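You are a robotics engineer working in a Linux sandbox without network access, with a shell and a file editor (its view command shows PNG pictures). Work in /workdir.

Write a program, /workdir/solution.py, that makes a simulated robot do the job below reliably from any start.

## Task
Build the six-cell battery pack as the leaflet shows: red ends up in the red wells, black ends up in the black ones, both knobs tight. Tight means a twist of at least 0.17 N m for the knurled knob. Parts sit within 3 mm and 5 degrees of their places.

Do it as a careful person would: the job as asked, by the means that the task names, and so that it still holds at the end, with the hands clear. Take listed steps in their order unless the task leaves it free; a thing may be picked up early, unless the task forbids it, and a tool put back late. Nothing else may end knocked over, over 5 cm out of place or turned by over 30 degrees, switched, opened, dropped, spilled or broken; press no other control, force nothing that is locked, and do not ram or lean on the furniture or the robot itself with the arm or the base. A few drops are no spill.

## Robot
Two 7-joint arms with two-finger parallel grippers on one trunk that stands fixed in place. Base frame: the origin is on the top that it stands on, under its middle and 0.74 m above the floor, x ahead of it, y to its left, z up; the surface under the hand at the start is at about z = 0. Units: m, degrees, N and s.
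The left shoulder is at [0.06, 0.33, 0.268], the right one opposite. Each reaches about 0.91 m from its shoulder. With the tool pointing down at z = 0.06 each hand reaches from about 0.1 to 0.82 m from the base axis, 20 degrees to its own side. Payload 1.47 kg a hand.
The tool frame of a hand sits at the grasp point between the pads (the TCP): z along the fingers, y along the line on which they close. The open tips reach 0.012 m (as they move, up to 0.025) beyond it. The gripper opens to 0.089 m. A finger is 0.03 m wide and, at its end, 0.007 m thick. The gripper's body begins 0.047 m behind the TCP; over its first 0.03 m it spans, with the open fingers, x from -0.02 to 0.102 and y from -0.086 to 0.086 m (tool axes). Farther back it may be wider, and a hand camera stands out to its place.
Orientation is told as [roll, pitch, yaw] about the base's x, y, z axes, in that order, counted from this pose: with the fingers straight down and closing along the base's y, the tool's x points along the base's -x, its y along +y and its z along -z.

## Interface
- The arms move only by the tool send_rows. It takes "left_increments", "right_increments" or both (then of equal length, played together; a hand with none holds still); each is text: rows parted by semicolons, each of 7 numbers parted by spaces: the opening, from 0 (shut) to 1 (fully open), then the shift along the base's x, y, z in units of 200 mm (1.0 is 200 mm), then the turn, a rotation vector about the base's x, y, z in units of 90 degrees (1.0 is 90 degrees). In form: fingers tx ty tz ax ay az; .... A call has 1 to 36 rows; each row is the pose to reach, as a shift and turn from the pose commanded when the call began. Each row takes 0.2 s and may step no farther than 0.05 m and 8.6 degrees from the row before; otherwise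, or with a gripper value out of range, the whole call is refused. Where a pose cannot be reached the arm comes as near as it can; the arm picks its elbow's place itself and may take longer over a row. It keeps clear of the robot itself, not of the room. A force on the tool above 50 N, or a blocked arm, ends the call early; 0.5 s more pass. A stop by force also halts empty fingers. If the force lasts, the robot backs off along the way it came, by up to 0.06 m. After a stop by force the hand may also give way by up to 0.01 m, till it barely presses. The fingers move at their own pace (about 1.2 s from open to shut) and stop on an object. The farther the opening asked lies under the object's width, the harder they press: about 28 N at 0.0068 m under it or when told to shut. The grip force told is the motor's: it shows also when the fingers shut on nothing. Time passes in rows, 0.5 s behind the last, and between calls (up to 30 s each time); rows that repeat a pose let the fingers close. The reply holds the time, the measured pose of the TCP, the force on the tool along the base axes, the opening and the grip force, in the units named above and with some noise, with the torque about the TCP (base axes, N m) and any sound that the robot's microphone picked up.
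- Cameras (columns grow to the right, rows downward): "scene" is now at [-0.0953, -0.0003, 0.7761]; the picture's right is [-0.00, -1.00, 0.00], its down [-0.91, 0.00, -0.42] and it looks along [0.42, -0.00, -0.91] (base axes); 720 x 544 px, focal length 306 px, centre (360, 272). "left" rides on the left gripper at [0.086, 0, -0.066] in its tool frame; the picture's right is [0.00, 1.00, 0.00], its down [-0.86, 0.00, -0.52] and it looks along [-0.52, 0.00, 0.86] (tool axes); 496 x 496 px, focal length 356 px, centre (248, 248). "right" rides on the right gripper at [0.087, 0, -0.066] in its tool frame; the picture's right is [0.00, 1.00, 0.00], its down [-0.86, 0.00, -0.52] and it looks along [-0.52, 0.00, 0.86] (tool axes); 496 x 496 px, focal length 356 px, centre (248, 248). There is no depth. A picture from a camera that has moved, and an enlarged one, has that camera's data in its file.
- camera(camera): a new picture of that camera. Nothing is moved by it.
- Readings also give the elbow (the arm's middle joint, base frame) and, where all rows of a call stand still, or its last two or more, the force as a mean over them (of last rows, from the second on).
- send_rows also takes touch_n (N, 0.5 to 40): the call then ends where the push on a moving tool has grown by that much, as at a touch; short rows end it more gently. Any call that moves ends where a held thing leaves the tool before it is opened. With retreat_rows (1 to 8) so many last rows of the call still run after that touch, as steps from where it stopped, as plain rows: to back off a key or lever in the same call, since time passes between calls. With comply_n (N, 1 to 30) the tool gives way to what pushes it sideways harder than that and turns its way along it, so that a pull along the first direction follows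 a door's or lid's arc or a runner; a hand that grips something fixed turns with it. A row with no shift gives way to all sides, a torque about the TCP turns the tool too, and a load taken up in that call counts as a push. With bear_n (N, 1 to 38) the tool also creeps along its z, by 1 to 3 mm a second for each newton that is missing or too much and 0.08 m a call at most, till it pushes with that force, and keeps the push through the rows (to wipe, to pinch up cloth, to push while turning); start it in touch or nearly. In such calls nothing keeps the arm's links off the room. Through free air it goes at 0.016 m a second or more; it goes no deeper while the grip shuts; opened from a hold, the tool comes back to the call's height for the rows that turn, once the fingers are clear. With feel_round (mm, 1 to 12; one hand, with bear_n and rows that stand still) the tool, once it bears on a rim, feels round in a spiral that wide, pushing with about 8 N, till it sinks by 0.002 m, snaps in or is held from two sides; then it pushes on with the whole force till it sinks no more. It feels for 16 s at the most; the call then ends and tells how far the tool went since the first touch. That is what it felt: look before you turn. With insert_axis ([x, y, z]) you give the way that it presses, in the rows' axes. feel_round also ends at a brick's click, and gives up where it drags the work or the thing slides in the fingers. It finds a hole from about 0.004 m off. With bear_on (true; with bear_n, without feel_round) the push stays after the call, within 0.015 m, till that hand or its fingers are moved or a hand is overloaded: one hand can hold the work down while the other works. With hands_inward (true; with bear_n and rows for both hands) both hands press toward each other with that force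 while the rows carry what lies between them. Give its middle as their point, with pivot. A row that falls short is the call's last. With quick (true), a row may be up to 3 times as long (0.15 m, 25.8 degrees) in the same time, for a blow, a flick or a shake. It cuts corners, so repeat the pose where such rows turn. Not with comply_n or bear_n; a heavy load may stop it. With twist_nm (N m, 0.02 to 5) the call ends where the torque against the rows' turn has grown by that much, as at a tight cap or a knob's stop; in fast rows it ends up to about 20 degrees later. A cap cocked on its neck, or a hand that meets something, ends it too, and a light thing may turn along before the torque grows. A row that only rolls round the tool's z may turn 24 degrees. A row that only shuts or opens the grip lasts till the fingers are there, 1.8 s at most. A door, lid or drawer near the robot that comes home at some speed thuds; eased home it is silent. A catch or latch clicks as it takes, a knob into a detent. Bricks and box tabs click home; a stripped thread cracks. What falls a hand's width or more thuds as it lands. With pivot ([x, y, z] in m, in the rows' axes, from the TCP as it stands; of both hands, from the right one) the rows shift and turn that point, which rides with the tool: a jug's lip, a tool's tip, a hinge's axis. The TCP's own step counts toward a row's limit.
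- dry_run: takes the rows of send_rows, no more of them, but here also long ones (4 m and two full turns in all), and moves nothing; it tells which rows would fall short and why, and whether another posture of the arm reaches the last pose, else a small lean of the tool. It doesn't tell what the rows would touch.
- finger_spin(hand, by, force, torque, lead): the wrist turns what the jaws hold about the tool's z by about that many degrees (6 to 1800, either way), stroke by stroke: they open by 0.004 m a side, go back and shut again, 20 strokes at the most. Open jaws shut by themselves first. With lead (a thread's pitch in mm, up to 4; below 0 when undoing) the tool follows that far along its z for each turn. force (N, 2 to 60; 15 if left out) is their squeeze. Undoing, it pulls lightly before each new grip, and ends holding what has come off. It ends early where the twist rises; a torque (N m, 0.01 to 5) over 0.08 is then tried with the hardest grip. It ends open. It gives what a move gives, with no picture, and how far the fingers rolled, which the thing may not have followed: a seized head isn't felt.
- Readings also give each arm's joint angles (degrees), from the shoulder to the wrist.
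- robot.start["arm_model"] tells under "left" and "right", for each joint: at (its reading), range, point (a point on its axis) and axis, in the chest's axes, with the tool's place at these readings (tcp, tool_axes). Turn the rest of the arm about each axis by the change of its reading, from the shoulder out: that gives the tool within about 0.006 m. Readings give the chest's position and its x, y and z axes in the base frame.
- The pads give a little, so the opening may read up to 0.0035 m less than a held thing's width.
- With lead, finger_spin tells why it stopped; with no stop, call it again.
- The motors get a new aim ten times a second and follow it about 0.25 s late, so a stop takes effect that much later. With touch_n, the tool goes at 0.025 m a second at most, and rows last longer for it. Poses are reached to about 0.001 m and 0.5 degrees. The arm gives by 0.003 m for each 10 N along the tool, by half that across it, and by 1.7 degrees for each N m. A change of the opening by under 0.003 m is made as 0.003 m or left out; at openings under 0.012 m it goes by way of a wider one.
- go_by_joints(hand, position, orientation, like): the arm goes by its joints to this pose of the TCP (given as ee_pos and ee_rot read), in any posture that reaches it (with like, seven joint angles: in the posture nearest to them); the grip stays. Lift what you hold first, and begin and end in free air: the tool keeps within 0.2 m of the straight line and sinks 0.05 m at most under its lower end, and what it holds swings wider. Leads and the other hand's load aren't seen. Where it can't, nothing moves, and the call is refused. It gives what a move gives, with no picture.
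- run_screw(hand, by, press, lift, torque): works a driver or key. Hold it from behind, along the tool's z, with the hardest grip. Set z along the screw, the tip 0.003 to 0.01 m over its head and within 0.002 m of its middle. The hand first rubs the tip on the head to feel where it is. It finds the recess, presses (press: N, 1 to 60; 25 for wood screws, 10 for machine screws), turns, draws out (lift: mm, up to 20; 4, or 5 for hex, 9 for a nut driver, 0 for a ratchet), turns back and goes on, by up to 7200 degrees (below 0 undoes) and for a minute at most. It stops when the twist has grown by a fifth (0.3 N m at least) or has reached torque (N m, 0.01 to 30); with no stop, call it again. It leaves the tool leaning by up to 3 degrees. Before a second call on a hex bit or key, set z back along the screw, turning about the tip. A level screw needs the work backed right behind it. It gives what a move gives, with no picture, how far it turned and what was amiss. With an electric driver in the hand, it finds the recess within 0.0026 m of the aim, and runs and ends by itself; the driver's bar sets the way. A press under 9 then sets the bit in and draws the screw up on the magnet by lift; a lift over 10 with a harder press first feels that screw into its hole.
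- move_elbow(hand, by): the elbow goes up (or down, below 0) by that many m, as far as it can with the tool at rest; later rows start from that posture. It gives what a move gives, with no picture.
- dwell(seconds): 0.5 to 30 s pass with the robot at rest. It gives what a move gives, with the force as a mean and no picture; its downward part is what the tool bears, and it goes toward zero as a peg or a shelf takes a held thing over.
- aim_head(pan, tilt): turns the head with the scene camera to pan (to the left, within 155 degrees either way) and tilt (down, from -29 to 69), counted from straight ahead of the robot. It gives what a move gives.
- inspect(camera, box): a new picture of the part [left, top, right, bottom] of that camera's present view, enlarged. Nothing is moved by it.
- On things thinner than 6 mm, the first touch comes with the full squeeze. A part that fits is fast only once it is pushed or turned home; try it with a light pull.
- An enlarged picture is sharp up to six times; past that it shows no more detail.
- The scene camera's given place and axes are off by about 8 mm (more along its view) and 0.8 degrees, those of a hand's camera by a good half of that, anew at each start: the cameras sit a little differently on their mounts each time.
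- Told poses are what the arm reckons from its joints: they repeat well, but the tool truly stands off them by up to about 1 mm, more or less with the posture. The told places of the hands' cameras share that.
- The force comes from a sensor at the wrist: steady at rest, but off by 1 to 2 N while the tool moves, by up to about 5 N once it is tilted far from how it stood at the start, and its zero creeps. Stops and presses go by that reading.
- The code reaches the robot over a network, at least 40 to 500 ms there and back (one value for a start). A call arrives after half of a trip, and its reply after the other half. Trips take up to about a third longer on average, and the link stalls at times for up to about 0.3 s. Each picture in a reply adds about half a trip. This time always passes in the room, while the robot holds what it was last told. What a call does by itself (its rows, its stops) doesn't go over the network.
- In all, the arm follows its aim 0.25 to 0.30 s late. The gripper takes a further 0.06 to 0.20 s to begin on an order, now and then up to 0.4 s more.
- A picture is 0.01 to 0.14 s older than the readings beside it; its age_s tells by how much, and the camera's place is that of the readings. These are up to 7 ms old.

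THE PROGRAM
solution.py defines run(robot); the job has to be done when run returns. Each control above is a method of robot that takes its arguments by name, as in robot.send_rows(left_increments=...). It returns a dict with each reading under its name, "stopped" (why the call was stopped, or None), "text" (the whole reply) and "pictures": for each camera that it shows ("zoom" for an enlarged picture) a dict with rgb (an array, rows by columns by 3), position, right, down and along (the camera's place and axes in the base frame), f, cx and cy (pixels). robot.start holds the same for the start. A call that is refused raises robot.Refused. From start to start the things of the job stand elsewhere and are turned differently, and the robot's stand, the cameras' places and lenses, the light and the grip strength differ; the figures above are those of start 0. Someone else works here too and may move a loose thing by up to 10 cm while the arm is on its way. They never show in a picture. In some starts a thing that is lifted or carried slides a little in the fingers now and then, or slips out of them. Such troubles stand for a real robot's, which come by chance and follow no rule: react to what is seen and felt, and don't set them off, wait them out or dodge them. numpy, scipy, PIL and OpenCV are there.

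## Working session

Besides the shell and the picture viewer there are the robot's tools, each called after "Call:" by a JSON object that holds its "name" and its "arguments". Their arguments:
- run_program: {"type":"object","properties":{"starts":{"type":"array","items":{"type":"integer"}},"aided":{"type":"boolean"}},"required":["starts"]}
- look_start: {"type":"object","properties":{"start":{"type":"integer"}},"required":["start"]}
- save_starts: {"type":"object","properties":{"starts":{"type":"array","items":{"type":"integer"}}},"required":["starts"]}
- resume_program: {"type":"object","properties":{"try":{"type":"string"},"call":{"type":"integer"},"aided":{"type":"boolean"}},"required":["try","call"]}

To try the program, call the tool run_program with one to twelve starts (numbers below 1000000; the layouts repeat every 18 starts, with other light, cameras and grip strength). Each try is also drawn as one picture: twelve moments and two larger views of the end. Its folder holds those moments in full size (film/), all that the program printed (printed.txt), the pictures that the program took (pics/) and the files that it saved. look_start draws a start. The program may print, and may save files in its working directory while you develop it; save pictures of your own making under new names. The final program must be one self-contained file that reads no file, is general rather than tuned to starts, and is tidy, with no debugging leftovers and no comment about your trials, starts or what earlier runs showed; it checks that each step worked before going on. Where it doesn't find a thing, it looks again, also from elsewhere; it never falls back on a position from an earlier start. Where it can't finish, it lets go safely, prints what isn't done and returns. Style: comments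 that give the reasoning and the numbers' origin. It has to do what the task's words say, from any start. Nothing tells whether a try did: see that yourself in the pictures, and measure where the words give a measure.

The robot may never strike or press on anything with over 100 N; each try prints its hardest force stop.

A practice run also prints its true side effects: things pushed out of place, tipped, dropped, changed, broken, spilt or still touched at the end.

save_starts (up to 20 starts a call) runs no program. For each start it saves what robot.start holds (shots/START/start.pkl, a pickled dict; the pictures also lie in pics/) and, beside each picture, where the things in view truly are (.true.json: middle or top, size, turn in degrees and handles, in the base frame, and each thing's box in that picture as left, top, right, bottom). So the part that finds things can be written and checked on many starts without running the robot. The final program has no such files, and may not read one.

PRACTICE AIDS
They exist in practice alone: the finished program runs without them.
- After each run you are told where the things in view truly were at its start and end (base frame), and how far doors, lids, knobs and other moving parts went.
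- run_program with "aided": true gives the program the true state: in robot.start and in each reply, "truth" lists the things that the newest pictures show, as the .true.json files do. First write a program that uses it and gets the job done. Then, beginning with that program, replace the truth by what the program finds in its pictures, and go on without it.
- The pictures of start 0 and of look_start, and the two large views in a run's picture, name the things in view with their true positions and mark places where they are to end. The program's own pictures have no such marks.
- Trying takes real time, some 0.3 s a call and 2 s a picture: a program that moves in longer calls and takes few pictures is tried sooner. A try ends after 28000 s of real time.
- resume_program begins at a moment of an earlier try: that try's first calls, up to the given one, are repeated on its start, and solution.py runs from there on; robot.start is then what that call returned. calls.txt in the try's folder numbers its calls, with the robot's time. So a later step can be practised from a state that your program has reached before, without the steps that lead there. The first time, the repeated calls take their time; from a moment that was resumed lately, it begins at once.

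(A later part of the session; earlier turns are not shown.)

```bash
cd /workdir; cat src/65_plan.py
```

```text
# ---------------------------------------------------------------- choosing grips

LEAST_ROOM = 1.2 * MM  # what the arm's steps and a close look may be off by together


class Seat:
    """A part's place in the pack, in the carrier's axes."""

    def __init__(self, name, kind, xy, z, mouth, flip=False):
        self.name, self.kind = name, kind
        self.up = -1 if flip else 1  # which way the part's own z points when it is in
        self.pose = pose(turn(X, 180 * flip), (*xy, z * MM))
        self.mouth = mouth * MM      # how far above its seat the part first meets the pack
        yaws = range(0, 360, 15) if kind.round else (0,) if kind is COVER else (0, 180)
        self.ways = np.array([pose(turn(Z, yaw) @ self.pose[:3, :3], self.pose[:3, 3]) for yaw in yaws])
        self.part = None

    def holds(self, part, carrier):
        """Whether the part sits here, well within the task's 3 mm and 5 degrees."""
        misses = np.array([apart(part.pose, way) for way in carrier @ self.ways])
        degrees = angle(part.pose[:3, 2], self.up * Z) if self.kind.round else misses[:, 1].min()
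        return part.kind is self.kind and misses[0, 0] < 2.5 * MM and degrees < 3.5


class Grip:
    """A way to take a part: the tool's pose in the part's axes, and how it comes in."""

    def __init__(self, tool, width, cost):
        self.tool, self.width, self.cost = tool, width, cost
        self.hand = self.opening = self.way_out = None
        self.target = None  # the part's pose where it is to be put


def grips(part, up, square):
    """The grips worth trying on the part as it lies, each with a cost for how poorly it holds.

    In a square grip the fingers lie along the part's axis and come from the end that is to be on top.
    """
    kind, R = part.kind, part.pose[:3, :3]
    if kind.round:
        level = R.T @ np.cross(Z, R[:, 2]) if abs(R[2, 2]) < 0.999 else R.T @ X
        closings = [turn(Z, a) @ unit(level * [1, 1, 0]) for a in range(0, 360, 15)] + [Z, -Z]
    else:
        closings = [s * axis for axis, half in zip(np.eye(3), kind.half) if half < 0.03 for s in (1, -1)]
    out = []
    for closing in closings:
        c = R @ closing
        if abs(c[2]) > 0.6:
            continue
        # Where the pads can touch: a line along a round part, a square within its end, or a face less its edges.
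        half, width = kind.half * (1 - np.abs(closing)), 2 * kind.half @ np.abs(closing)
        if kind.round:
            half, width = (0.6 * half, width) if closing[2] else (kind.half * Z, 2 * kind.half[0])
        half = np.maximum(half - 0.7 * MM, 0)
        spacing = (1 if kind.round else 2) * MM
        touch = np.array(list(itertools.product(*(np.linspace(-h, h, 1 + int(2 * h / spacing)) for h in half))))
        if kind is BRIDGE:
            touch = touch[touch[:, 2] > -2.6 * MM]
        steepest = tool_axes(closing, -R[2])[:, 1]
        alongs = [turn(closing, lean) @ steepest for lean in range(-70, 71, 10)]
        if square or abs(closing[2]) < 0.5:
            alongs = [a for a in alongs if angle(a, -up * Z) > 3 and not square] + [-up * Z] * bool(abs(closing[2]) < 0.5)
        for along in alongs:
            lean = angle(R @ along, -Z)
            if lean > 71:
                continue
            axes = tool_axes(along, closing)
            x, _, z = (touch @ axes).T
            step = max(4 * MM, np.ptp(x) / 8)
            # Held far from its middle, a part would turn in the fingers when it meets the pack.
            steps = int(min(np.ptp(x) / 2 + 8 * MM, (0 if kind.round else 30 * MM) if square else 1) / step)
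            for u in step * np.arange(-steps, steps + 1):
                under = np.abs(x - u) < 13 * MM
                for depth in np.array([5, 7, 9, 11, 14, 20]) * MM if under.any() else ():
                    tip = z[under].min() + depth
                    held = under & (z < tip - 1.3 * MM)
                    length = np.hypot(np.ptp(x[held]), np.ptp(z[held]))
                    if length > 4 * MM:
                        cost = 12 * MM / min(length, 25 * MM) + 5 * MM / depth + abs(u) / (25 * MM) + lean / 40
                        tool = pose(axes, axes @ (u, 0, tip - tip_reach(width)))
                        out.append(Grip(tool, width, cost + 2 * abs(c[2])))
    return sorted(out, key=lambda grip: grip.cost)


def tightness(room):
    """A cost that grows as the room shrinks."""
    return np.where(room < LEAST_ROOM, np.inf, 4 * MM / np.clip(room, LEAST_ROOM, 12 * MM))


def way_clear(tools, width, part):
    """For each tool pose, the shift up in the fingers' own plane after which they clear the part by 10 mm."""
    ups = unit(Z - tools[:, 2:3, 1] * tools[:, :3, 1])
    tips = block((-16 * MM, -width / 2, 0), (16 * MM, width / 2, tip_reach(width)))
    lowest = np.einsum("nij,kj,ni->nk", tools[:, :3, :3], tips, ups).min(1) + (tools[:, :3, 3] * ups).sum(1)
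    return ups * ((apply(part.pose, part.kind.points) @ ups.T).max(0) - lowest + 10 * MM)[:, None]


def takeable(candidates, part, hands, world):
    """Those of the grips that a hand can get to, with the costs of getting there added."""
    others, out = world.without(part).solids(), []
    for width in {grip.width for grip in candidates}:
        group = [grip for grip in candidates if grip.width == width]
        tools = part.pose @ np.array([grip.tool for grip in group])
        ways = way_clear(tools, width, part)
        cost, openings = np.full(len(group), np.inf), np.zeros(len(group))
        todo = np.flatnonzero(gripper(width - 2 * MM).room(tools, others, 2 * MM) > LEAST_ROOM)
        for gap, extra in ((6 * MM, 0), (3 * MM, 0.7)):
            opened, room = gripper(width + 2 * gap), np.zeros(len(group))
            room[todo] = 12 * MM
            for share in (0, 0.4, 1, 2):
                free = np.flatnonzero(room > LEAST_ROOM)
                on_way = tools[free]
                on_way[:, :3, 3] += share * ways[free]
                room[free] = np.minimum(room[free], opened.room(on_way, others))
                if share < 1:
                    room[free[opened.room(on_way, [part.solid()], 2 * MM) < 1.5 * MM]] = 0
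            better = tightness(room) + extra < cost
            cost[better], openings[better] = tightness(room)[better] + extra, width + 2 * gap
            todo = todo[cost[todo] > 1]
        free = np.flatnonzero(np.isfinite(cost))
        for hand in hands if len(free) else ():
            for k, strain in zip(free, hand.strain(tools[free], world)[0]):
                if np.isfinite(strain):
                    grip = copy.copy(group[k])
                    grip.hand, grip.opening, grip.way_out = hand, openings[k], ways[k]
                    grip.cost += cost[k] + strain
                    out.append(grip)
    return sorted(out, key=lambda grip: grip.cost)


def release_height(kind, tools, width, solids):
    """How far short of its seat each tool pose has to stop so that the opening fingers touch nothing, and its room."""
    short, room, todo = np.zeros(len(tools)), np.zeros(len(tools)), np.arange(len(tools))
    # Only a cell is guided deep enough (22 mm) to be let slide the rest of the way.
    for height in np.arange(0, 15 if kind is CELL else 1, 2) * MM:
        raised = tools[todo]
        raised[:, 2, 3] += height
        short[todo], room[todo] = height, gripper(width - 2 * MM, width + LET_GO).room(raised, solids)
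        todo = todo[room[todo] < 1.5 * MM]
    return short, room


def straight_in(part, seat, hands, world):
    """Grips with which the part can go from where it lies into its seat, the best first."""
    taken, targets = takeable(grips(part, seat.up, True), part, hands, world), world.carrier @ seat.ways
    for hand, width in {(grip.hand, grip.width) for grip in taken}:
        group = [grip for grip in taken if grip.hand is hand and grip.width == width]
        tools = np.concatenate([targets @ grip.tool for grip in group])
        _, first, same = np.unique(tools.round(4).reshape(-1, 16) + 0.0, axis=0, return_index=True, return_inverse=True)
        tools = tools[first]
        short, room = release_height(part.kind, tools, width, world.without(part).solids())
        strain, q = hand.strain(tools, world)
        cost = tightness(room) + short / (10 * MM) + strain
        if part.kind is KNOB:  # its thread is to be started in one turn of the wrist
            cost += np.maximum(0, 250 - hand.chain.wind(q[:, 6])) / 40
        # The camera sees most of the pack from one of its ends.
        cost += np.abs(tools[:, :3, 0] @ world.carrier[:3, 1]) / 2
        for grip, costs in zip(group, cost[same.reshape(len(group), -1)]):
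            grip.cost, grip.target = grip.cost + costs.min(), targets[costs.argmin()]
    # An easy plan costs 3 to 8; one that costs twice that is better split in two by way of the board.
    return sorted((grip for grip in taken if grip.cost < 16), key=lambda grip: grip.cost)


def rest_poses(kind, grip, top):
    """Ways to set down a part held with that tool pose: its own direction `top` up, or so nearly that it settles.

    Gives the cost and the part's turn for each. A flat part rights itself from 50 degrees or more, so 24 is safe.
    """
    tool, on_face = grip.tool, abs(top[2]) > 0.9
    slack = (0,) if kind is CELL and on_face else (0, 12, 24) if on_face or kind is CELL else (0, 8)
    fingers = gripper(grip.width, grip.width + 2 * LET_GO)
    out = []
    for off in slack:
        lean = angle(top, -tool[:3, 2])
        if lean - off < 71 and (off == 0 or lean > off):
            R = swing(turn(np.cross(top, -tool[:3, 2]) + 1e-9, off) @ top, Z)
            room = (fingers.points @ (R[2] @ tool[:3, :3]) - fingers.wants).min() + R[2] @ tool[:3, 3] + kind.depth(R)
            out.append((float(tightness(room)) + (lean - off) / 40 + off / 16, R))
    return [option for option in out if np.isfinite(option[0])]


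def free_spot(kind, R, grip, world):
    """The best place and heading on the board at which to set the part down, turned by R; and its cost."""
    spots = apply(world.board, [(x, y, BOARD - DECK) for x in np.arange(-0.28, 0.29, 0.02)
                                for y in np.arange(-0.06, 0.125, 0.02)])
    solids = world.solids()
    edge = np.minimum(0.31 - np.abs(apply(inv(world.board), spots)[:, 0]), apply(inv(world.board), spots)[:, 1] + 0.09)
    # Room all round lets the part settle and be taken again from any side.
    around = np.min([thing.distance(spots + 0.006 * Z) for thing in solids[2:]] + [edge + 0.008], 0)
    around -= kind.half[0] if kind is CELL and abs(R[2, 2]) > 0.9 else kind.size / 2
    best = np.argsort(-around)[:40]
    best = best[around[best] > (-0.02 if kind.size > 0.1 else 0.006)]
    if not len(best):
        return np.inf, None
    targets = np.array([pose(turn(Z, yaw) @ R, spots[k] + kind.depth(R) * Z) for k in best for yaw in range(0, 360, 30)])
    tools = targets @ grip.tool
    strain, q = grip.hand.strain(tools, world)
    # With its elbow folded by 160 degrees the arm begins to meet its own shoulder.
    cost = np.repeat(0.025 / np.clip(around[best], 0.005, 0.04), 12) + strain + np.maximum(0, q[:, 3] - 150) / 4
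    free = np.flatnonzero(np.isfinite(cost))
    # Things may stand a few millimetres off where the head's camera saw them.
    room = np.minimum(gripper(grip.width, grip.width + 2 * LET_GO).room(tools[free], solids[2:], 0.02),
                      bulk(kind).room(targets[free], solids[2:], 0.02))
    cost[free] += tightness(room - 5 * MM) * 2
    return cost.min(), targets[cost.argmin()]


def by_way_of_board(part, seat, hands, world, daring):
    """Yields grips with which the part can be set down on the board nearer to the way it goes in."""
    kind, top = part.kind, seat.up * Z
    now = part.pose[2, :3]  # the part's own direction that points up

    def sideways(grip):
        if kind.round:
            return unit(-grip.tool[:3, 2] * [1, 1, 0] + 1e-9)
        axis = Y if kind.size > 0.1 else X
        return -axis * np.sign(grip.tool[:3, 2] @ axis + 1e-9)

    # Right way up if a grip allows it; else onto its side; else just to a place with more room.
    tops = [lambda grip: top, sideways] + [lambda grip: -top] * bool(now @ top < -0.5)
    candidates, world = grips(part, seat.up, False), world.without(part)
    for top_of in tops:
        options = []
        for grip in candidates:
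            if abs(top_of(grip) @ grip.tool[:3, 1]) < 0.5 and angle(top_of(grip), -grip.tool[:3, 2]) < 95:
                options += [(grip.cost + cost, grip, R) for cost, R in rest_poses(kind, grip, top_of(grip))]
        options.sort(key=lambda option: option[0])
        for first in range(0, len(options), 300):
            batch = []
            for cost, grip, R in options[first:first + 300]:
                batch.append(copy.copy(grip))
                batch[-1].cost, batch[-1].target = cost, R
            plans, tried = [], []
            for grip in takeable(batch, part, hands, world.without(part, daring)):
                # Grips that differ only in depth would find the same places.
                axes = grip.target @ grip.tool[:3, :3]
                if len(tried) < 8 and not any(hand is grip.hand and np.abs(axes[2] - row).max() < 0.1
                                              for hand, row in tried):
                    tried.append((grip.hand, axes[2]))
                    cost, grip.target = free_spot(kind, grip.target, grip, world)
                    grip.cost += cost
                    plans.append(grip)
            yield from sorted((grip for grip in plans if np.isfinite(grip.cost)), key=lambda grip: grip.cost)


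def push_starts(part, way):
    """Yields poses from which the shut fingers can push the part that way, how far off it they are, and a cost.

    They push with their flat side. Leaning in their own plane, they dip one corner of their tips into narrow gaps.
    """
    points, aside = apply(part.pose, bulk(part.kind).points), np.cross(Z, way)
    low, top = points[:, 2].min(), points[:, 2].max()
    ahead, beside = ((points - part.middle) @ axis for axis in (way, aside))
    starts = []
    for offset in np.array([0, -10, 10]) * MM:
        # A finger is 32 mm wide, and its knuckle stands 14 mm off the shut fingers' middle.
        back, met = (ahead[np.abs(beside - offset) < width].min(initial=0) for width in (25 * MM, 5 * MM))
        starts += [(part.middle + offset * aside + (back - 17 * MM) * way, height, lean, met - back + 10 * MM)
                   for height in np.array([4, 8, 15]) * MM for lean in (-33, -20, 0, 20, 40)
                   if low + height < top - 5 * MM]
    if part.kind is GRID and part.tilt < 10:  # a corner fits 6 mm deep into its holes
        starts += [(apply(part.pose, (*well, 0)), 8 * MM, 40, 3 * MM) for well in WELLS]
    for (at, height, lean, gap), side in itertools.product(starts, (90, -90)):
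        R = upright(heading(way) + side) @ turn(Y, lean)
        corner = (-15.75 * MM * np.sign(lean), 0, tip_reach(0))
        yield pose(R, (*at[:2], low + height) - R @ corner), gap, (abs((at - part.middle) @ aside) + height) / (8 * MM)


def pushes(part, hands, world):
    """Ways to push the part 25 mm toward where it can be taken, the best first: a hand, its pose and its shift."""
    world, points = world.without(part, daring=True), apply(part.pose, bulk(part.kind).points)
    others, some_grips, options = world.solids(), grips(part, 1, False)[::7], []
    for way in ring(1, 0, n=12) if not world.over_pack(part.middle) else ():
        gaps = np.array([[thing.distance(points + by * MM * way).min() for thing in others] for by in (0, 8, 16, 25)])
        blocked = (gaps < np.minimum(gaps[0], 4 * MM) - MM).any()
        if blocked or world.floor(part.middle + 40 * MM * way) != world.floor(part.middle):
            continue
        tools, travel, cost = map(np.array, zip(*push_starts(part, way)))
        slides = (travel + 25 * MM)[:, None] * way
        cost += tightness(np.min([gripper(0).room([shifted(T, share * by) for T, by in zip(tools, slides)], others)
                                  for share in (0, 0.5, 1)], 0))
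        if np.isfinite(cost).any():
            # What counts is how many good grips there are afterwards; failing any, how much room.
            after = takeable(some_grips, Part(part.kind, shifted(part.pose, 25 * MM * way)), hands, world)
            cost += (10 * MM / (np.maximum(gaps[-1], 0) + 10 * MM)).sum()
            cost -= way @ unit(world.carrier[:3, 3] - part.middle) / 2  # both arms work best round the pack
            cost -= np.log(0.001 + sum(grip.cost ** -2 for grip in after))
            for hand in hands:
                options += zip(cost + hand.strain(tools, world)[0], itertools.repeat(hand), tools, slides)
    return [push for cost, *push in sorted(options, key=lambda option: option[0]) if np.isfinite(cost)]
```

```bash
cd /workdir; cat src/70_station.py
```

```text
# ---------------------------------------------------------------- moving about and looking

class Station:
    """The robot at its table: both hands, the head's camera, and what they have found."""

    def __init__(self, robot):
        self.readings = dict(robot.start)
        self.hands = [Hand(robot, side, self.readings) for side in ("left", "right")]
        self.world = None
        self.head_mount, self.head_white = np.eye(4), np.zeros(2)
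        DEV.job = self  # DEV

    # -- moving

    def park(self, hand):
        try:
            if apart(hand.pose, hand.rest)[0] > 0.02:
                self.travel(hand, hand.rest)
        except OutOfReach:  # the arm has wound itself up
            with contextlib.suppress(OutOfReach):
                hand.rise(hand.rest[2, 3])
            hand.go_to_rest()
        if hand.askew > 15:
            with contextlib.suppress(Trouble):
                hand.go_to_rest()

    def make_way(self, hand):
        """Parks the other hand, and this one too if its arm has to be straightened."""
        for other in self.hands:
            if other is not hand or hand.askew > 50 and not hand.load:
                self.park(other)

    def course(self, hand, start, joints, goal, openings, load):
        """Poses up, across and down to the goal, no higher than it takes for fingers and load to clear everything."""
        height = hand.rest[2, 3]
        if self.world is not None:
            # The robot keeps clear of itself, and going higher would not help with that.
            solids = [thing for thing in self.world.solids() if thing not in (self.world.mast, *self.world.feet)]
            bodies = [(gripper(*(round(o, 2) for o in openings)), np.eye(4))]
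            bodies += [(bulk(load.kind), load.pose)] if load else []
            # Someone may stand a cell anywhere meanwhile: stay over a standing cell's top in any case.
            sag = min((apply(at, cloud.points) @ T[2, :3]).min() for cloud, at in bodies for T in (start, goal))
            for level in np.arange(BOARD + 82 * MM - sag, height, 0.015):
                up, across, down = hand.route(start, joints, goal, level)
                if all(cloud.room(np.array(across) @ at, solids).min() > 10 * MM for cloud, at in bodies):
                    return up, across, down
        return hand.route(start, joints, goal, height)

    def rehearse(self, hand, opening, legs):
        """Has the robot try the legs, each a goal and a load, without moving; returns the first goal out of reach."""
        poses, joints = [hand.pose], hand.read("joint angles")
        for goal, load in legs:
            up, across, down = self.course(hand, poses[-1], joints, goal, [opening], load)
            # A dry run takes 36 rows, but long ones.
            poses += up[-1:] + across[::-(len(across) // 12 + 1)][::-1] + down[::-(len(down) // 4 + 1)][::-1]
            if not hand.reaches(poses[1:]):
                return goal
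            joints = hand.chain.solve(goal)[0][0]
        return None

    def travel(self, hand, goal):
        if goal is not hand.rest:
            self.make_way(hand)
        up, across, down = self.course(hand, hand.pose, hand.read("joint angles"), goal, [hand.opening, hand.asked],
                                       hand.load)
        # Near the table the hand feels its way, which is slower.
        high = [T for T in down if T[2, 3] > CRUISE - MM and not hand.load]
        stop = hand.cruise(up + across + high) or hand.cruise(down[len(high):], touch_n=5)
        if stop:
            raise Trouble(f"the {hand.side} arm was stopped on its way: {stop}")

    # -- looking

    def head_look(self, point=None, span=0.4):
        """A picture of the head's camera, enlarged round the point if one is given."""
        call = self.hands[0].call
        if point is None:
            view = self.head = View(call("camera", camera="scene")["pictures"]["scene"], self.head_mount)
        else:
            box = zoom_box(self.head, point, span)
            view = View(call("inspect", camera="scene", box=box)["pictures"]["zoom"], self.head_mount)
        view.white = self.head_white
        DEV.view("scene", view)  # DEV
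        return view

    def vantage(self, part, span, hands, seen_from):
        """The hand and the pose for a clear look at the part, from another side than the earlier ones."""
        world = self.world
        poses = np.array([over(part.middle, yaw, slant, height) for yaw in range(0, 360, 30)
                          for slant in (15, 34) for height in (CRUISE, CRUISE + 0.06, CRUISE + 0.13)])
        eyes = (poses @ CAMERA)[:, :3, 3]
        marks = apply(part.pose, bulk(part.kind).points[::5])
        blockers = [(piece, inv(at), grow) for piece, at, grow in world.blockers(part, part.middle)]
        distance = np.linalg.norm(eyes - part.middle, axis=1)
        cost = 8 * distance + 40 * np.maximum(0, span - 1.39 * distance)  # a picture spans 1.39 times its distance
        for k, eye in enumerate(eyes):
            hidden = [piece.hides(apply(back, eye), apply(back, marks), grow) for piece, back, grow in blockers]
            cost[k] += 8 * np.any(hidden, axis=0).mean()
            cost[k] += sum(max(0, 40 - angle(eye - part.middle, e - part.middle)) / 6 for e in seen_from)
        cost[gripper(OPEN).room(poses, world.solids()) < 10 * MM] = np.inf
        options = []
        for hand in hands:
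            strain, q = hand.strain(poses, world)
            total = cost + strain + np.abs(q - hand.read("joint angles")).max(1) / 120
            options.append((total.min(), hand, poses[total.argmin()]))
        least, hand, goal = min(options, key=lambda option: option[0])
        if np.isinf(least):
            raise Trouble(f"no hand can look at the {part.kind.name}")
        return hand, goal

    def find_kit(self):
        """Finds the kit with the head's camera; returns the carrier's pose as that camera tells it."""
        for hand in self.hands:
            self.park(hand)
        for pan in (None, 0, 30, -30):
            if pan is not None:
                self.hands[0].call("aim_head", pan=pan, tilt=62)
            board = find_board(self.head_look())
            if board is not None:
                carrier, score = find_carrier(self.head_look(board[:3, 3], 0.25), levelled(board, DECK))
                DEV.log("kit", DEV.P(board), DEV.P(carrier), score)  # DEV
                if score > 0.6:
                    self.world = World(levelled(carrier, DECK), [hand.chain.shoulder for hand in self.hands])
                    return carrier
        raise Trouble("the kit's board and carrier were not found")

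    def true_hand(self, hand, first):
        """Finds how the hand's camera sits on its mount, from its own fingers and the carrier."""
        world, carrier_views, finger_views = self.world, [], []
        outward = heading(world.carrier[:3, 3] - hand.chain.shoulder)
        for yaw, height in ((80, 0.16), (0, 0.21), (-80, 0.16)):
            self.travel(hand, over(world.carrier[:3, 3], outward + yaw * hand.out, 28, height))
            carrier_views.append(hand.look(world.carrier[:3, 3], 0.17))
        # Over the light table the black fingers stand out best.
        self.park(hand)
        for opening, span in ((40 * MM, 0.1), (OPEN, 0.2)):
            hand.fingers(opening)
            view = hand.look(hand.pose[:3, 3], span)
            view.fingers = []
            finger_views.append((view, finger_shape(hand.opening)))
        tries = [true_camera(pose(None, z * Z), world.carrier, finger_views, [], (9, 6, 4, 2.5, 1.5))
                 for z in (-9 * MM, 0, 9 * MM)]
        mount = max(tries, key=lambda t: t[2])[0]
        carrier_views[1].pose = carrier_views[1].told @ mount
        # The head's camera, not yet trued, may be 40 mm off.
        carrier = find_carrier(carrier_views[1], world.carrier, 3)[0]
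        mount, carrier, score = true_camera(mount, carrier, finger_views, carrier_views, (5, 3, 2, 1.2, 0.8))
        DEV.log("mount", hand.side, mount[:3, 3] / MM, np.degrees(rotvec(mount[:3, :3])), DEV.P(carrier), score)  # DEV
        if first:
            world.board = world.carrier = levelled(carrier, DECK)
            self.red_wells = red_wells(carrier_views[1], carrier)
        if score < 0.72:  # one well off, four of the six still fit
            raise Trouble(f"the {hand.side} camera could not be trued")
        # Each arm's reckoning is off by a millimetre or so: count both from where the carrier stands.
        hand.mount, hand.white = mount, white_of(carrier_views[1], carrier)
        hand.bias = hand.bias + world.carrier[:3, 3] - carrier[:3, 3]
        hand.offset[:3] += world.carrier[:3, 3] - carrier[:3, 3]

    def true_head(self, carrier):
        """Sets the head's camera right: it showed the carrier at that pose, and the hands have measured the true one."""
        board = self.world.board
        views = [self.head_look(apply(carrier, (x, 0.03, 0))) for x in (-0.17, 0.17)]
        # The board's long edges tell the camera's aim better than the small carrier does.
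        seen, score = fit(BOARD_SHAPE + CARRIER, carrier, views, (8, 5, 3, 2, 1.5), (0.02, 0.02, 0.02, 1, 1, 2), 5)
        DEV.log("head", DEV.P(seen), score)  # DEV
        if score < 0.7:
            seen = carrier
        self.head_white = white_of(views[0], seen)
        self.head.pose = board @ inv(seen) @ self.head.pose
        self.head_mount = inv(self.head.told) @ self.head.pose

    def survey(self, span=0.44):
        """Finds the loose parts afresh with the head's camera, the arms out of its way."""
        for hand in self.hands:
            self.park(hand)
        world, known = self.world, self.world.loose
        world.loose = [part for part in known if world.over_pack(part.middle)]  # too hidden to find again
        depth = world.board[0, 3] + 0.14  # from the robot to the leaflets
        for x in sorted(np.arange(-0.27, span, 0.27) if span < 0.5 else np.arange(-0.54, span, 0.27), key=abs):
            spot(self.head_look(np.append(depth / 2 + 0.03, apply(world.board, (x, 0, -0.02))[1:]), depth), world, span)
        # A part that is lacking now may just be hidden from the head.
        for part in known:
            if len(world.all(part.kind)) < part.kind.count and world.is_new(part, span):
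                world.loose.append(part)
        DEV.log("survey", *[p.kind.name[:2] + DEV.P(p.pose) for p in world.loose])  # DEV

    def look_round(self, part, span, count=2):
        """Pictures of the part from different sides, by the hand that sees it best."""
        hands, views = self.hands, []
        for _ in range(count):
            hand, goal = self.vantage(part, span, hands, [view.eye for view in views])
            hands, hand.asked = [hand], OPEN
            self.travel(hand, goal)
            views.append(hand.look(part.middle, span))
        return views

    def rummage(self, kind, place):
        """Looks from three sides for a part that is not yet known, within 0.12 m of the place."""
        world = self.world
        views = self.look_round(Part(kind, pose(None, (*place[:2], DECK))), 0.4, 3)
        part = seek(kind, [Sighting(view, world) for view in views], place, world)
        DEV.log("rummage", kind.name, place / MM, part and (DEV.P(part.pose), "%.2f" % part.score))  # DEV
        if part:
            world.loose.append(part)

    def search(self, kind):
        """Looks for a lacking part: with the head, with a hand where one was lost and all over, then farther out."""
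        world = self.world
        places = apply(world.board, [(x, y, 0) for x in (0, -0.2, 0.2, -0.4, 0.4) for y in (0.08, -0.1)])
        looks = [functools.partial(self.rummage, kind, place) for place in (*world.missing[kind][:-3:-1], *places)]
        for look in (self.survey, *looks, functools.partial(self.survey, 0.8)):
            with contextlib.suppress(Trouble):
                look()
            if any(part.kind is kind for part in world.loose):
                return

    def examine(self, part):
        """Measures a part from two sides with a hand's camera; looks over its neighbours too."""
        world, views = self.world, self.look_round(part, max(0.15, part.kind.size + 0.06))
        found = identify(part.kind, [Sighting(view, world, part) for view in views], part.middle, 0.018, world, part)
        if part in world.loose:
            world.loose.remove(part)
        if found is None:
            world.missing[part.kind].append(part.middle)
            raise Trouble(f"the {part.kind.name} is not where it was seen")
        DEV.log("examined", part.kind.name, DEV.P(found.pose), "%.2f" % found.score, "was", DEV.P(part.pose))  # DEV
        world.loose.append(found)
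        for other in world.loose[:-1]:
            if all(view.inside(view.project(other.middle), 40) for view in views):
                better = identify(other.kind, [Sighting(view, world, other) for view in views], other.middle, 0.012,
                                  world, other)
                other.pose = (better or other).pose
        return found


def over(point, yaw, slant, height):
    """The upright tool pose at that height from which the camera sees the point `slant` degrees off plumb."""
    R = upright(yaw)
    back = (height - CAMERA[2, 3] - point[2]) * np.tan(np.radians(slant)) - CAMERA[0, 3]
    return pose(R, (*(point + back * R[:, 0])[:2], height))
```

```bash
cd /workdir; cat src/75_handle.py
```

```text
# ---------------------------------------------------------------- taking and putting

CREEP = 0.005  # m/s: the arm stops 0.25 s late and gives 0.3 mm per N, so a touch at this speed ends 4 N harder
# Offsets at which a part that does not go in is tried again, the nearest first: mm along x and y, and degrees.
SEARCH = sorted(itertools.product(range(-2, 3), range(-2, 3), (0, -0.5, 0.5)),
                key=lambda s: np.hypot(s[0], s[1]) + 2.4 * abs(s[2]))
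TIGHT, TIGHT_ENOUGH = 0.25, 0.2  # N m: the task asks for 0.17, and the wrist's sensor is off by a few hundredths
LEAD = 0.8 * MM  # M5
ON_PACK = (4, 3, 2, 1), (0.5 * MM, 0.5 * MM, 5 * MM, 2, 2, 2)  # for confirm(): wells and studs fix all but the height


class Handler(Station):
    """Takes parts, measures them in the fingers, and puts them down."""

    def __init__(self, robot):
        super().__init__(robot)
        self.pushed = []  # where a part lay, and which way it was pushed

    def confirm(self, hand, part, reaches, firm):
        """The part where one more picture shows it, close to where it should be; None if it is not there."""
        view = hand.look(part.middle, part.kind.size + 0.05)
        view.blockers = self.world.blockers(part, part.middle)
        T, score = fit(part.kind.shape, part.pose, [view], reaches, firm)
        DEV.log("confirm", DEV.D(T, part.pose), "%.2f" % score)  # DEV
        return Part(part.kind, T, score) if score > SURE else None

    def pick(self, part, grip):
        hand, kind = grip.hand, part.kind
        hand.asked = grip.opening
        self.travel(hand, shifted(part.pose @ grip.tool, grip.way_out))
        # A last look from here: the part may have been moved, and the arm errs here as it will at the grip.
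        lean = 1e-3 if np.abs(part.pose[2, :3]).max() > 0.9999 else 1
        seen = self.confirm(hand, part, (3, 2, 1.2, 0.8), (3 * MM, 3 * MM, 0.3 * MM, lean, lean, 2))
        if seen is None or apart(seen.pose, part.pose)[0] > 4 * MM:
            raise Trouble(f"the {kind.name} has moved")
        goal = seen.pose @ grip.tool
        hand.settle(shifted(goal, grip.way_out))
        hover = hand.pose
        if not hand.feel(-grip.way_out, 0.015, 3.5):
            hand.settle(goal, tip_reach(grip.width) * Z, 0.02)
            hand.fingers(0)
        # The pads give by up to 3.5 mm.
        if hand.asked or not -4.5 * MM < hand.opening - grip.width < 2 * MM:
            hand.fingers(grip.opening)
            hand.go(hover, 0.04)
            hand.missed.append(goal)
            raise Trouble(f"the fingers did not close on the {kind.name}")
        self.world.loose.remove(part)
        # Closing has drawn the part to the middle and squared it to the pads.
        held = inv(hand.pose) @ seen.pose
        R = swing(held[:3, :3] @ grip.tool[:3, 1], Y) @ held[:3, :3]
        hand.load, hand.width = Part(kind, pose(R, held[:3, 3] * [1, 0, 1])), grip.width
        hand.shift(grip.way_out)
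        self.weigh_up(hand)

    def weigh_up(self, hand):
        """Measures where the held part sits in the fingers, and whether it has slid since the last look."""
        load = hand.load
        view = hand.look(apply(hand.pose, load.middle), load.kind.size + 0.04).seen_from_tool()
        # The pads fix the part along their y, and about their x and z; it can only slide between them.
        T, score = fit(load.kind.shape, load.pose, [view], (1.5, 1, 0.7), (0.7 * MM, 0.2 * MM, 0.3 * MM, 0.3, 0.7, 0.3))
        tries = [fit(load.kind.shape, shifted(load.pose, view.down * by * MM), [view], (4, 3, 2, 1.2, 0.7),
                     (1.5 * MM, 0.2 * MM, 3 * MM, 0.3, 6, 0.3)) for by in (0, 4, 8)]
        slid, better = max(tries, key=lambda t: t[1])
        DEV.held(load, T, score, slid, better)  # DEV
        if better > score + 0.1:
            T, score = slid, better
        if score < SURE or not hand.holds():
            raise Trouble(f"the {load.kind.name} does not sit in the fingers as it should")
        load.pose = T

    def let_go(self, hand, gap):
        """Opens the fingers by that much and draws them clear; returns the part, which is then a loose one."""
        part = Part(hand.load.kind, hand.pose @ hand.load.pose)
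        hand.fingers(hand.width + gap)
        hand.load = None
        self.world.loose.append(part)
        hand.shift(way_clear(hand.pose[None], hand.width, part)[0], 0.03)
        return part

    def carry(self, hand, target, height):
        """Brings the held part to that height over the target, and sees how it sits in the fingers there."""
        self.travel(hand, shifted(target @ inv(hand.load.pose), height * Z))
        self.weigh_up(hand)

    def set_down(self, hand, target):
        """Lowers the held part at the target till it touches the board, and leaves it there."""
        self.carry(hand, target, 15 * MM)
        hand.settle(shifted(target @ inv(hand.load.pose), 15 * MM * Z))
        hand.feel(-20 * MM * Z, CREEP, 2.5)
        DEV.log("set down at", DEV.D(hand.pose @ hand.load.pose, target))  # DEV
        self.let_go(hand, 2 * LET_GO)

    def put_aside(self, hand):
        """Gets rid of the held part after a trouble, when it may hang from the fingers otherwise than is thought."""
        held = Part(hand.load.kind, hand.pose @ hand.load.pose)
        if not self.world.on_stud(held):  # there its thread may have taken, and it would lift the pack
            grip, R = Grip(inv(hand.load.pose), hand.width, 0), held.pose[:3, :3]
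            grip.hand = hand
            spots = (free_spot(held.kind, turned, grip, self.world) for turned in (squared(R), R))
            goal = next((target @ grip.tool for cost, target in spots if np.isfinite(cost)), None)
            if goal is None:
                raise Trouble(f"there is no room to set the {held.kind.name} down")
            high = CRUISE + 0.06  # room for a plate that hangs by its end
            hand.rise(high)
            self.travel(hand, pose(goal[:3, :3], (*goal[:2, 3], high)))
            hand.feel((goal[2, 3] - 5 * MM - high) * Z, CREEP, 2.5)
        self.let_go(hand, 2 * LET_GO)

    def sight_pack(self, hand):
        """The carrier's pose as this arm, in this posture, reckons it."""
        world = self.world
        view = hand.look(world.carrier[:3, 3] + (world.top - DECK) / 2 * Z, 0.17)
        view.blockers = world.blockers(CARRIER, world.carrier[:3, 3]) + view.held
        T, score = fit(CARRIER, world.carrier, [view], (2.5, 1.5, 1, 0.7), (2 * MM, 2 * MM, 0.3 * MM, 0.01, 0.01, 1))
        DEV.log("carrier", DEV.D(T, world.carrier), "%.2f" % score)  # DEV
        return T if score > SURE else world.carrier

    def line_up(self, hand, seat, target):
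        """Brings the held part to 3 mm over the mouth of its seat; returns the tool's pose with the part seated."""
        world, kind, load = self.world, seat.kind, hand.load
        entry = max(seat.mouth, world.top - target[2, 3] + kind.half[2] if kind is CELL else 0)
        end = -seat.up * kind.half[2] * Z  # the end that goes in first
        self.carry(hand, target, entry + 10 * MM)
        if entry > seat.mouth + 10 * MM:  # it passes between other cells, 4 mm from each
            hand.settle(shifted(target @ inv(load.pose), (entry + 5 * MM) * Z), apply(load.pose, end))
            if hand.feel((seat.mouth + 3 * MM - entry) * Z, 0.02, 3.5):
                raise Trouble(f"the {kind.name} met something above its place")
            self.weigh_up(hand)
        goal = self.sight_pack(hand) @ inv(world.carrier) @ target @ inv(load.pose)
        hand.settle(shifted(goal, (seat.mouth + 3 * MM) * Z), apply(load.pose, end), 0.02)
        DEV.log("miss", (apply(hand.pose @ load.pose, end) - apply(goal @ load.pose, end))[:2] / MM, DEV.D(hand.pose, goal))  # DEV
        return goal

    def insert(self, hand, seat, target):
        """Lowers the held part into its seat, as far as the fingers have room; feels for the way where it catches."""
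        goal = self.line_up(hand, seat, target)
        short = release_height(seat.kind, (target @ inv(hand.load.pose))[None], hand.width, self.world.solids())[0][0]
        first, free = hand.pose, hand.force
        at, untried = SEARCH[0], [s for s in SEARCH[1:] if not (seat.kind.round and s[2])]
        for _ in range(24):
            hand.feel((goal[2, 3] + (short or -3 * MM) - hand.pose[2, 3]) * Z, CREEP)
            DEV.log("peck", at, "short %d left %.1f" % (short / MM, (hand.pose[2, 3] - goal[2, 3]) / MM), DEV.D(hand.pose, first))  # DEV
            if hand.pose[2, 3] - goal[2, 3] < short + min(2.5 * MM, seat.mouth / 2):
                return
            # Press with about 6 N: a chamfer then leads the part in, or at least tells which way to go.
            hand.shift(-2 * MM * Z, CREEP)
            push = hand.force - free
            DEV.log("press", push, np.array(hand.read("moment")) * 100)  # DEV
            if push[2] > 2.5:
                hint = (*np.add(at[:2], np.round(unit(push[:2]))), at[2])
                at = untried.pop(untried.index(hint) if np.hypot(*push[:2]) > 0.8 and hint in untried else 0)
                hand.shift(4 * MM * Z, 0.02)
                hand.go(pose(turn(Z, at[2]) @ first[:3, :3], (*first[:2, 3] + np.array(at[:2]) * MM, hand.pose[2, 3])))
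        raise Trouble(f"the {seat.kind.name} does not go in")

    def start_thread(self, hand, seat, target):
        """Sets the held knob on its stud and turns it till a light pull shows that the thread has taken."""
        self.line_up(hand, seat, target)
        first = hand.pose
        for at in [s for s in SEARCH if not s[2]][:9]:
            hand.settle(shifted(first, np.array(at) * MM), speed=0.02)
            above, free = hand.pose, hand.force
            if not hand.feel(-8 * MM * Z, CREEP):
                raise Trouble("the knob missed its stud")
            hand.shift(-1 * MM * Z, CREEP)
            DEV.log("stud", at, DEV.D(hand.pose @ hand.load.pose, target), hand.force - free)  # DEV
            angles = np.arange(7, min(300, hand.chain.wind(hand.read("joint angles")[6]) - 15), 7)
            turns = [hand.load.pose @ pose(turn(Z, -a)) @ inv(hand.load.pose) for a in angles]
            if hand.play([hand.pose @ T for T in turns]):
                raise Trouble("the knob jams on its stud")
            DEV.log("turned", angles[-1], hand.force - free)  # DEV
            # Each millimetre pulls with about 3 N more; twice that would lift the pack's end.
            for _ in range(5):
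                hand.shift(MM * Z, CREEP)
                DEV.log("pull", free[2] - hand.force[2])  # DEV
                if free[2] - hand.force[2] > 2:
                    hand.shift(-MM * Z, CREEP)
                    return
            hand.play([above @ T for T in turns[::-1]])
        raise Trouble("the knob's thread does not take")

    def screw_on(self, hand, seat, target):
        """Screws the held knob onto its stud; returns it as a loose part, still to be checked."""
        self.start_thread(hand, seat, target)
        knob, hand.load = Part(KNOB, hand.pose @ hand.load.pose), None
        self.world.loose.append(knob)
        self.run_down(hand, knob.middle)
        hand.shift(20 * MM * Z)
        return knob

    def run_down(self, hand, axis):
        """Spins the knob between the fingers till it is tight; `axis` is a point on its stud."""
        slips = []
        for _ in range(10):  # it has six turns to go
            stop = hand.call("finger_spin", hand=hand.side, by=720, force=20, torque=TIGHT, lead=LEAD / MM)["stopped"]
            hand.asked = hand.opening
            if stop:
                # Weak fingers slip round the knob before TIGHT is reached; the reply tells at what twist.
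                slips += [float(twist) for twist in re.findall(r"about (\d+\.\d+) N m", stop)]
                if "rose to the torque" in stop or len(slips) > 1 and max(slips) >= TIGHT_ENOUGH:
                    return
                if not 0 < len(slips) < 3:
                    raise Trouble(f"the knob could not be turned: {stop}")
            # The strokes leave the tool leaning by a degree or so.
            hand.settle(pose(upright(heading(hand.pose[:3, 0])), (*axis[:2], hand.pose[2, 3])), speed=0.02)
        raise Trouble("the knob does not get tight")

    def tighten(self, knob):
        """Takes a knob that is already on its stud and runs it down."""
        world = self.world
        plans = takeable(grips(knob, 1, True), knob, self.hands, world)
        if not plans:
            raise Trouble("the knob on the stud cannot be reached")
        grip = plans[0]
        hand, hand.asked = grip.hand, grip.opening
        self.travel(hand, shifted(knob.pose @ grip.tool, grip.way_out))
        seen = self.confirm(hand, knob, *ON_PACK)
        if seen is None:
            raise Trouble("the knob is not on its stud")
        hand.settle(shifted(levelled(seen.pose, seen.middle[2]) @ grip.tool, grip.way_out))
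        if hand.feel(-grip.way_out, 0.015, 3.5):
            raise Trouble("a finger met something beside the knob")
        self.run_down(hand, seen.middle)
        hand.shift(grip.way_out)

    def nudge(self, part):
        """Pushes a part that the fingers cannot get round; a push that did not move it is not tried twice."""
        for hand, tool, slide in pushes(part, self.hands, self.world)[:150]:
            push = np.append(part.middle, 20 * MM * unit(slide))
            if any(np.linalg.norm(push - done) < 8 * MM for done in self.pushed) or alike(tool[None], hand.missed):
                continue
            self.make_way(hand)
            if self.rehearse(hand, 0, [(tool, None), (shifted(tool, slide), None)]) is None:
                break
            hand.missed.append(tool)
        else:
            self.pushed.clear()
            raise Trouble(f"the {part.kind.name} cannot be taken where it lies")
        self.pushed.append(push)
        hand.asked = 0
        self.travel(hand, shifted(tool, 20 * MM * Z))
        hand.settle(shifted(tool, 20 * MM * Z))
        if not hand.feel(-20 * MM * Z, CREEP):
            hand.feel(slide, 0.01, 10)
            DEV.log("nudged", slide / MM, hand.force)  # DEV
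            hand.shift(-3 * MM * unit(slide))
        hand.shift(25 * MM * Z)
        self.survey()
```

```bash
cd /workdir; cat src/80_job.py
```

```text
# ---------------------------------------------------------------- the job

class Job(Handler):
    """Builds the pack step by step, checks each part, and starts afresh from a look after any trouble."""

    def __init__(self, robot):
        super().__init__(robot)
        self.steps = []
        self.tight = False
        self.in_work = None  # the part last chosen
        self.vexing = []     # places where a part gave trouble; others are tried first

    def leaflet(self):
        """The leaflet's steps in its order, each a list of seats. Heights in mm over the carrier's top face."""
        cells = [[Seat(f"the cell in well {k + 1}", CELL, WELLS[k], 13, 22, flip=not red)
                  for k in range(6) if self.red_wells[k] == red] for red in (True, False)]
        return cells + [[Seat("the grid", GRID, (0, 0), 44.5, 38)],
                        [Seat(f"bridge {k + 1}", BRIDGE, ((k - 1) * PITCH, 0), 54.5, 3) for k in range(3)],
                        [Seat("the cover", COVER, (0, 0), 65.5, 15)],
                        [Seat(f"knob {k + 1}", KNOB, POSTS[k], 77, 5) for k in range(2)]]

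    def choose(self, seat):
        """The loose part to see to next: one on or by the pack, else the one that lies most as the seat wants it."""
        world = self.world
        if not any(part.kind is seat.kind for part in world.loose):
            self.search(seat.kind)
        parts = [part for part in world.loose if part.kind is seat.kind]
        if not parts:
            raise NotFound(f"no {seat.kind.name} was found")
        return max(parts, key=lambda part: 9 * world.over_pack(part.middle, 0.03) + seat.up * part.pose[2, 2]
                   - 0.5 * sum(np.linalg.norm(part.middle - place) < 0.02 for place in self.vexing))

    def in_reach(self, plans, part):
        """The first of the planned grips that the robot itself says it can carry out."""
        known = {hand: len(hand.missed) for hand in self.hands}
        for grip in plans:
            hand, stops = grip.hand, np.array([part.pose @ grip.tool, grip.target @ grip.tool])
            if not alike(stops, hand.missed[known[hand]:]).any():
                self.make_way(hand)
                miss = self.rehearse(hand, grip.opening, zip(stops, (None, Part(part.kind, inv(grip.tool)))))
                if miss is None:
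                    return grip
                hand.missed.append(miss)
        return None

    def accept(self, part, seats):
        """Counts the part as built in if it sits in one of the seats."""
        for seat in seats:
            if seat.holds(part, self.world.carrier):
                self.world.loose.remove(part)
                self.world.built.append(part)
                seat.part = part
                for hand in self.hands:
                    hand.missed.clear()
                DEV.log("DONE", seat.name, DEV.P(inv(self.world.carrier) @ part.pose))  # DEV
                return True
        return False

    def advance(self, seats):
        """Moves one part: into the first of these empty seats, or to where it can be taken for that."""
        world, seat = self.world, seats[0]
        self.in_work = self.choose(seat)
        part = self.examine(self.in_work)
        if self.accept(part, seats):
            return
        if world.on_stud(part):
            self.tighten(part)
            return
        grip = self.in_reach(straight_in(part, seat, self.hands, world), part)
        if grip is None:
            self.stage(part, seat)
            return
        DEV.log("DIRECT", DEV.G(grip, part))  # DEV
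        hand = grip.hand
        self.pick(part, grip)
        if seat.kind is KNOB:
            part = self.screw_on(hand, seat, grip.target)
        else:
            self.insert(hand, seat, grip.target)
            part = self.let_go(hand, LET_GO)
        part.pose = grip.target
        seen = self.confirm(hand, part, *ON_PACK)
        if seen:
            part.pose = seen.pose
            self.accept(part, seats)

    def stage(self, part, seat):
        """Sets a part that cannot go straight in down on the board, better turned or with more room round it."""
        # As a last resort the hand feels its way down close to an arm's foot, or where a leaflet may stand.
        plans = (by_way_of_board(part, seat, self.hands, self.world, daring) for daring in (False, True))
        grip = self.in_reach(itertools.chain.from_iterable(plans), part)
        if grip is None:
            # What an arm reaches depends on the posture it comes from, so next time every grip gets a new chance.
            for hand in self.hands:
                hand.missed.clear()
            self.nudge(part)
            return
        DEV.log("STAGE", DEV.G(grip, part))  # DEV
        self.pick(part, grip)
        self.set_down(grip.hand, grip.target)

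    def review(self, seats):
        """Looks at the pack from two sides; a part that is not in its seat counts as a loose one again."""
        world = self.world
        views = self.look_round(Part(GRID, shifted(world.carrier, (world.top - DECK) * Z)), 0.17)
        for seat in [seat for seat in seats if seat.part]:
            part = seat.part
            for view in views:
                view.blockers = world.blockers(part, part.middle)
            part.pose, score = fit(part.kind.shape, part.pose, views, (3, 2, 1.5, 1), (3 * MM,) * 3 + (3,) * 3)
            DEV.log("review", seat.name, DEV.P(inv(world.carrier) @ part.pose), "%.2f" % score)  # DEV
            if score < SURE or not seat.holds(part, world.carrier):
                world.built.remove(part)
                world.loose.append(part)
                seat.part = None

    def free_hands(self):
        """Sets down what a hand still holds."""
        for hand in self.hands:
            if hand.holds():
                try:
                    self.put_aside(hand)
                except OutOfReach:
                    self.park(hand)
                    self.put_aside(hand)
            hand.load = None

    def recover(self):
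        """Frees the hands after a trouble, looks for what has fallen, and looks over the table again."""
        if self.in_work:
            self.vexing.append(self.in_work.middle)
        fallen = [(hand.load.kind, hand.pose[:3, 3]) for hand in self.hands if hand.load and not hand.holds()]
        self.free_hands()
        for kind, place in fallen:
            self.world.missing[kind].append(place)
            self.rummage(kind, place)
        self.survey()

    def do_step(self, step):
        # A part may take a push, two turns by way of the board and its insertion; the rest is for troubles.
        upset, tries = False, 6 * len(step) + 16
        self.survey()
        while tries > 0:
            tries -= 1
            seats = [seat for seat in step if seat.part is None]
            try:
                if upset:
                    self.recover()
                    upset = False
                if seats:
                    self.advance(seats)
                    continue
                self.review(step)
                if all(seat.part for seat in step):
                    return
            except Trouble as trouble:
                print(f"Trying again: {trouble}.")
                DEV.trouble(trouble)  # DEV
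                upset = True
                if isinstance(trouble, NotFound):  # the whole table has been searched
                    tries -= 7
        raise Trouble(f"a {step[0].kind.name} could not be put in")

    def build(self):
        carrier = retry(self.find_kit)
        for hand in self.hands:
            retry(self.true_hand, hand, hand is self.hands[0])
        retry(self.true_head, carrier)
        self.steps = self.leaflet()
        for step in self.steps:
            self.do_step(step)
        # Tightening one knob takes load off the other, so each is tried once more.
        for seat in self.steps[-1]:
            retry(self.tighten, seat.part)
        self.tight = True
        DEV.end(self)  # DEV

    def finish(self):
        """Leaves the hands empty and clear, and tells what is not done."""
        for action in (self.free_hands, *(functools.partial(self.park, hand) for hand in self.hands)):
            try:
                retry(action)
            except Trouble as trouble:
                print(f"While clearing the hands: {trouble}.")
        missing = [seat.name for step in self.steps for seat in step if seat.part is None]
        if self.tight and not missing:
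            print("The pack is built and both knobs are tight.")
        else:
            print("Not done:", ", ".join(missing) or ("the last check of the knobs" if self.steps else "the whole pack"))


def retry(action, *arguments):
    """Tries the action up to three times."""
    for _ in range(2):
        try:
            return action(*arguments)
        except Trouble as trouble:
            print(f"Trying again: {trouble}.")
            DEV.trouble(trouble)  # DEV
    return action(*arguments)


def run(robot):
    job = Job(robot)
    try:
        job.build()
    except Trouble as trouble:
        print(f"Stopped: {trouble}.")
        DEV.log("GAVE UP", trouble)  # DEV
    job.finish()
```

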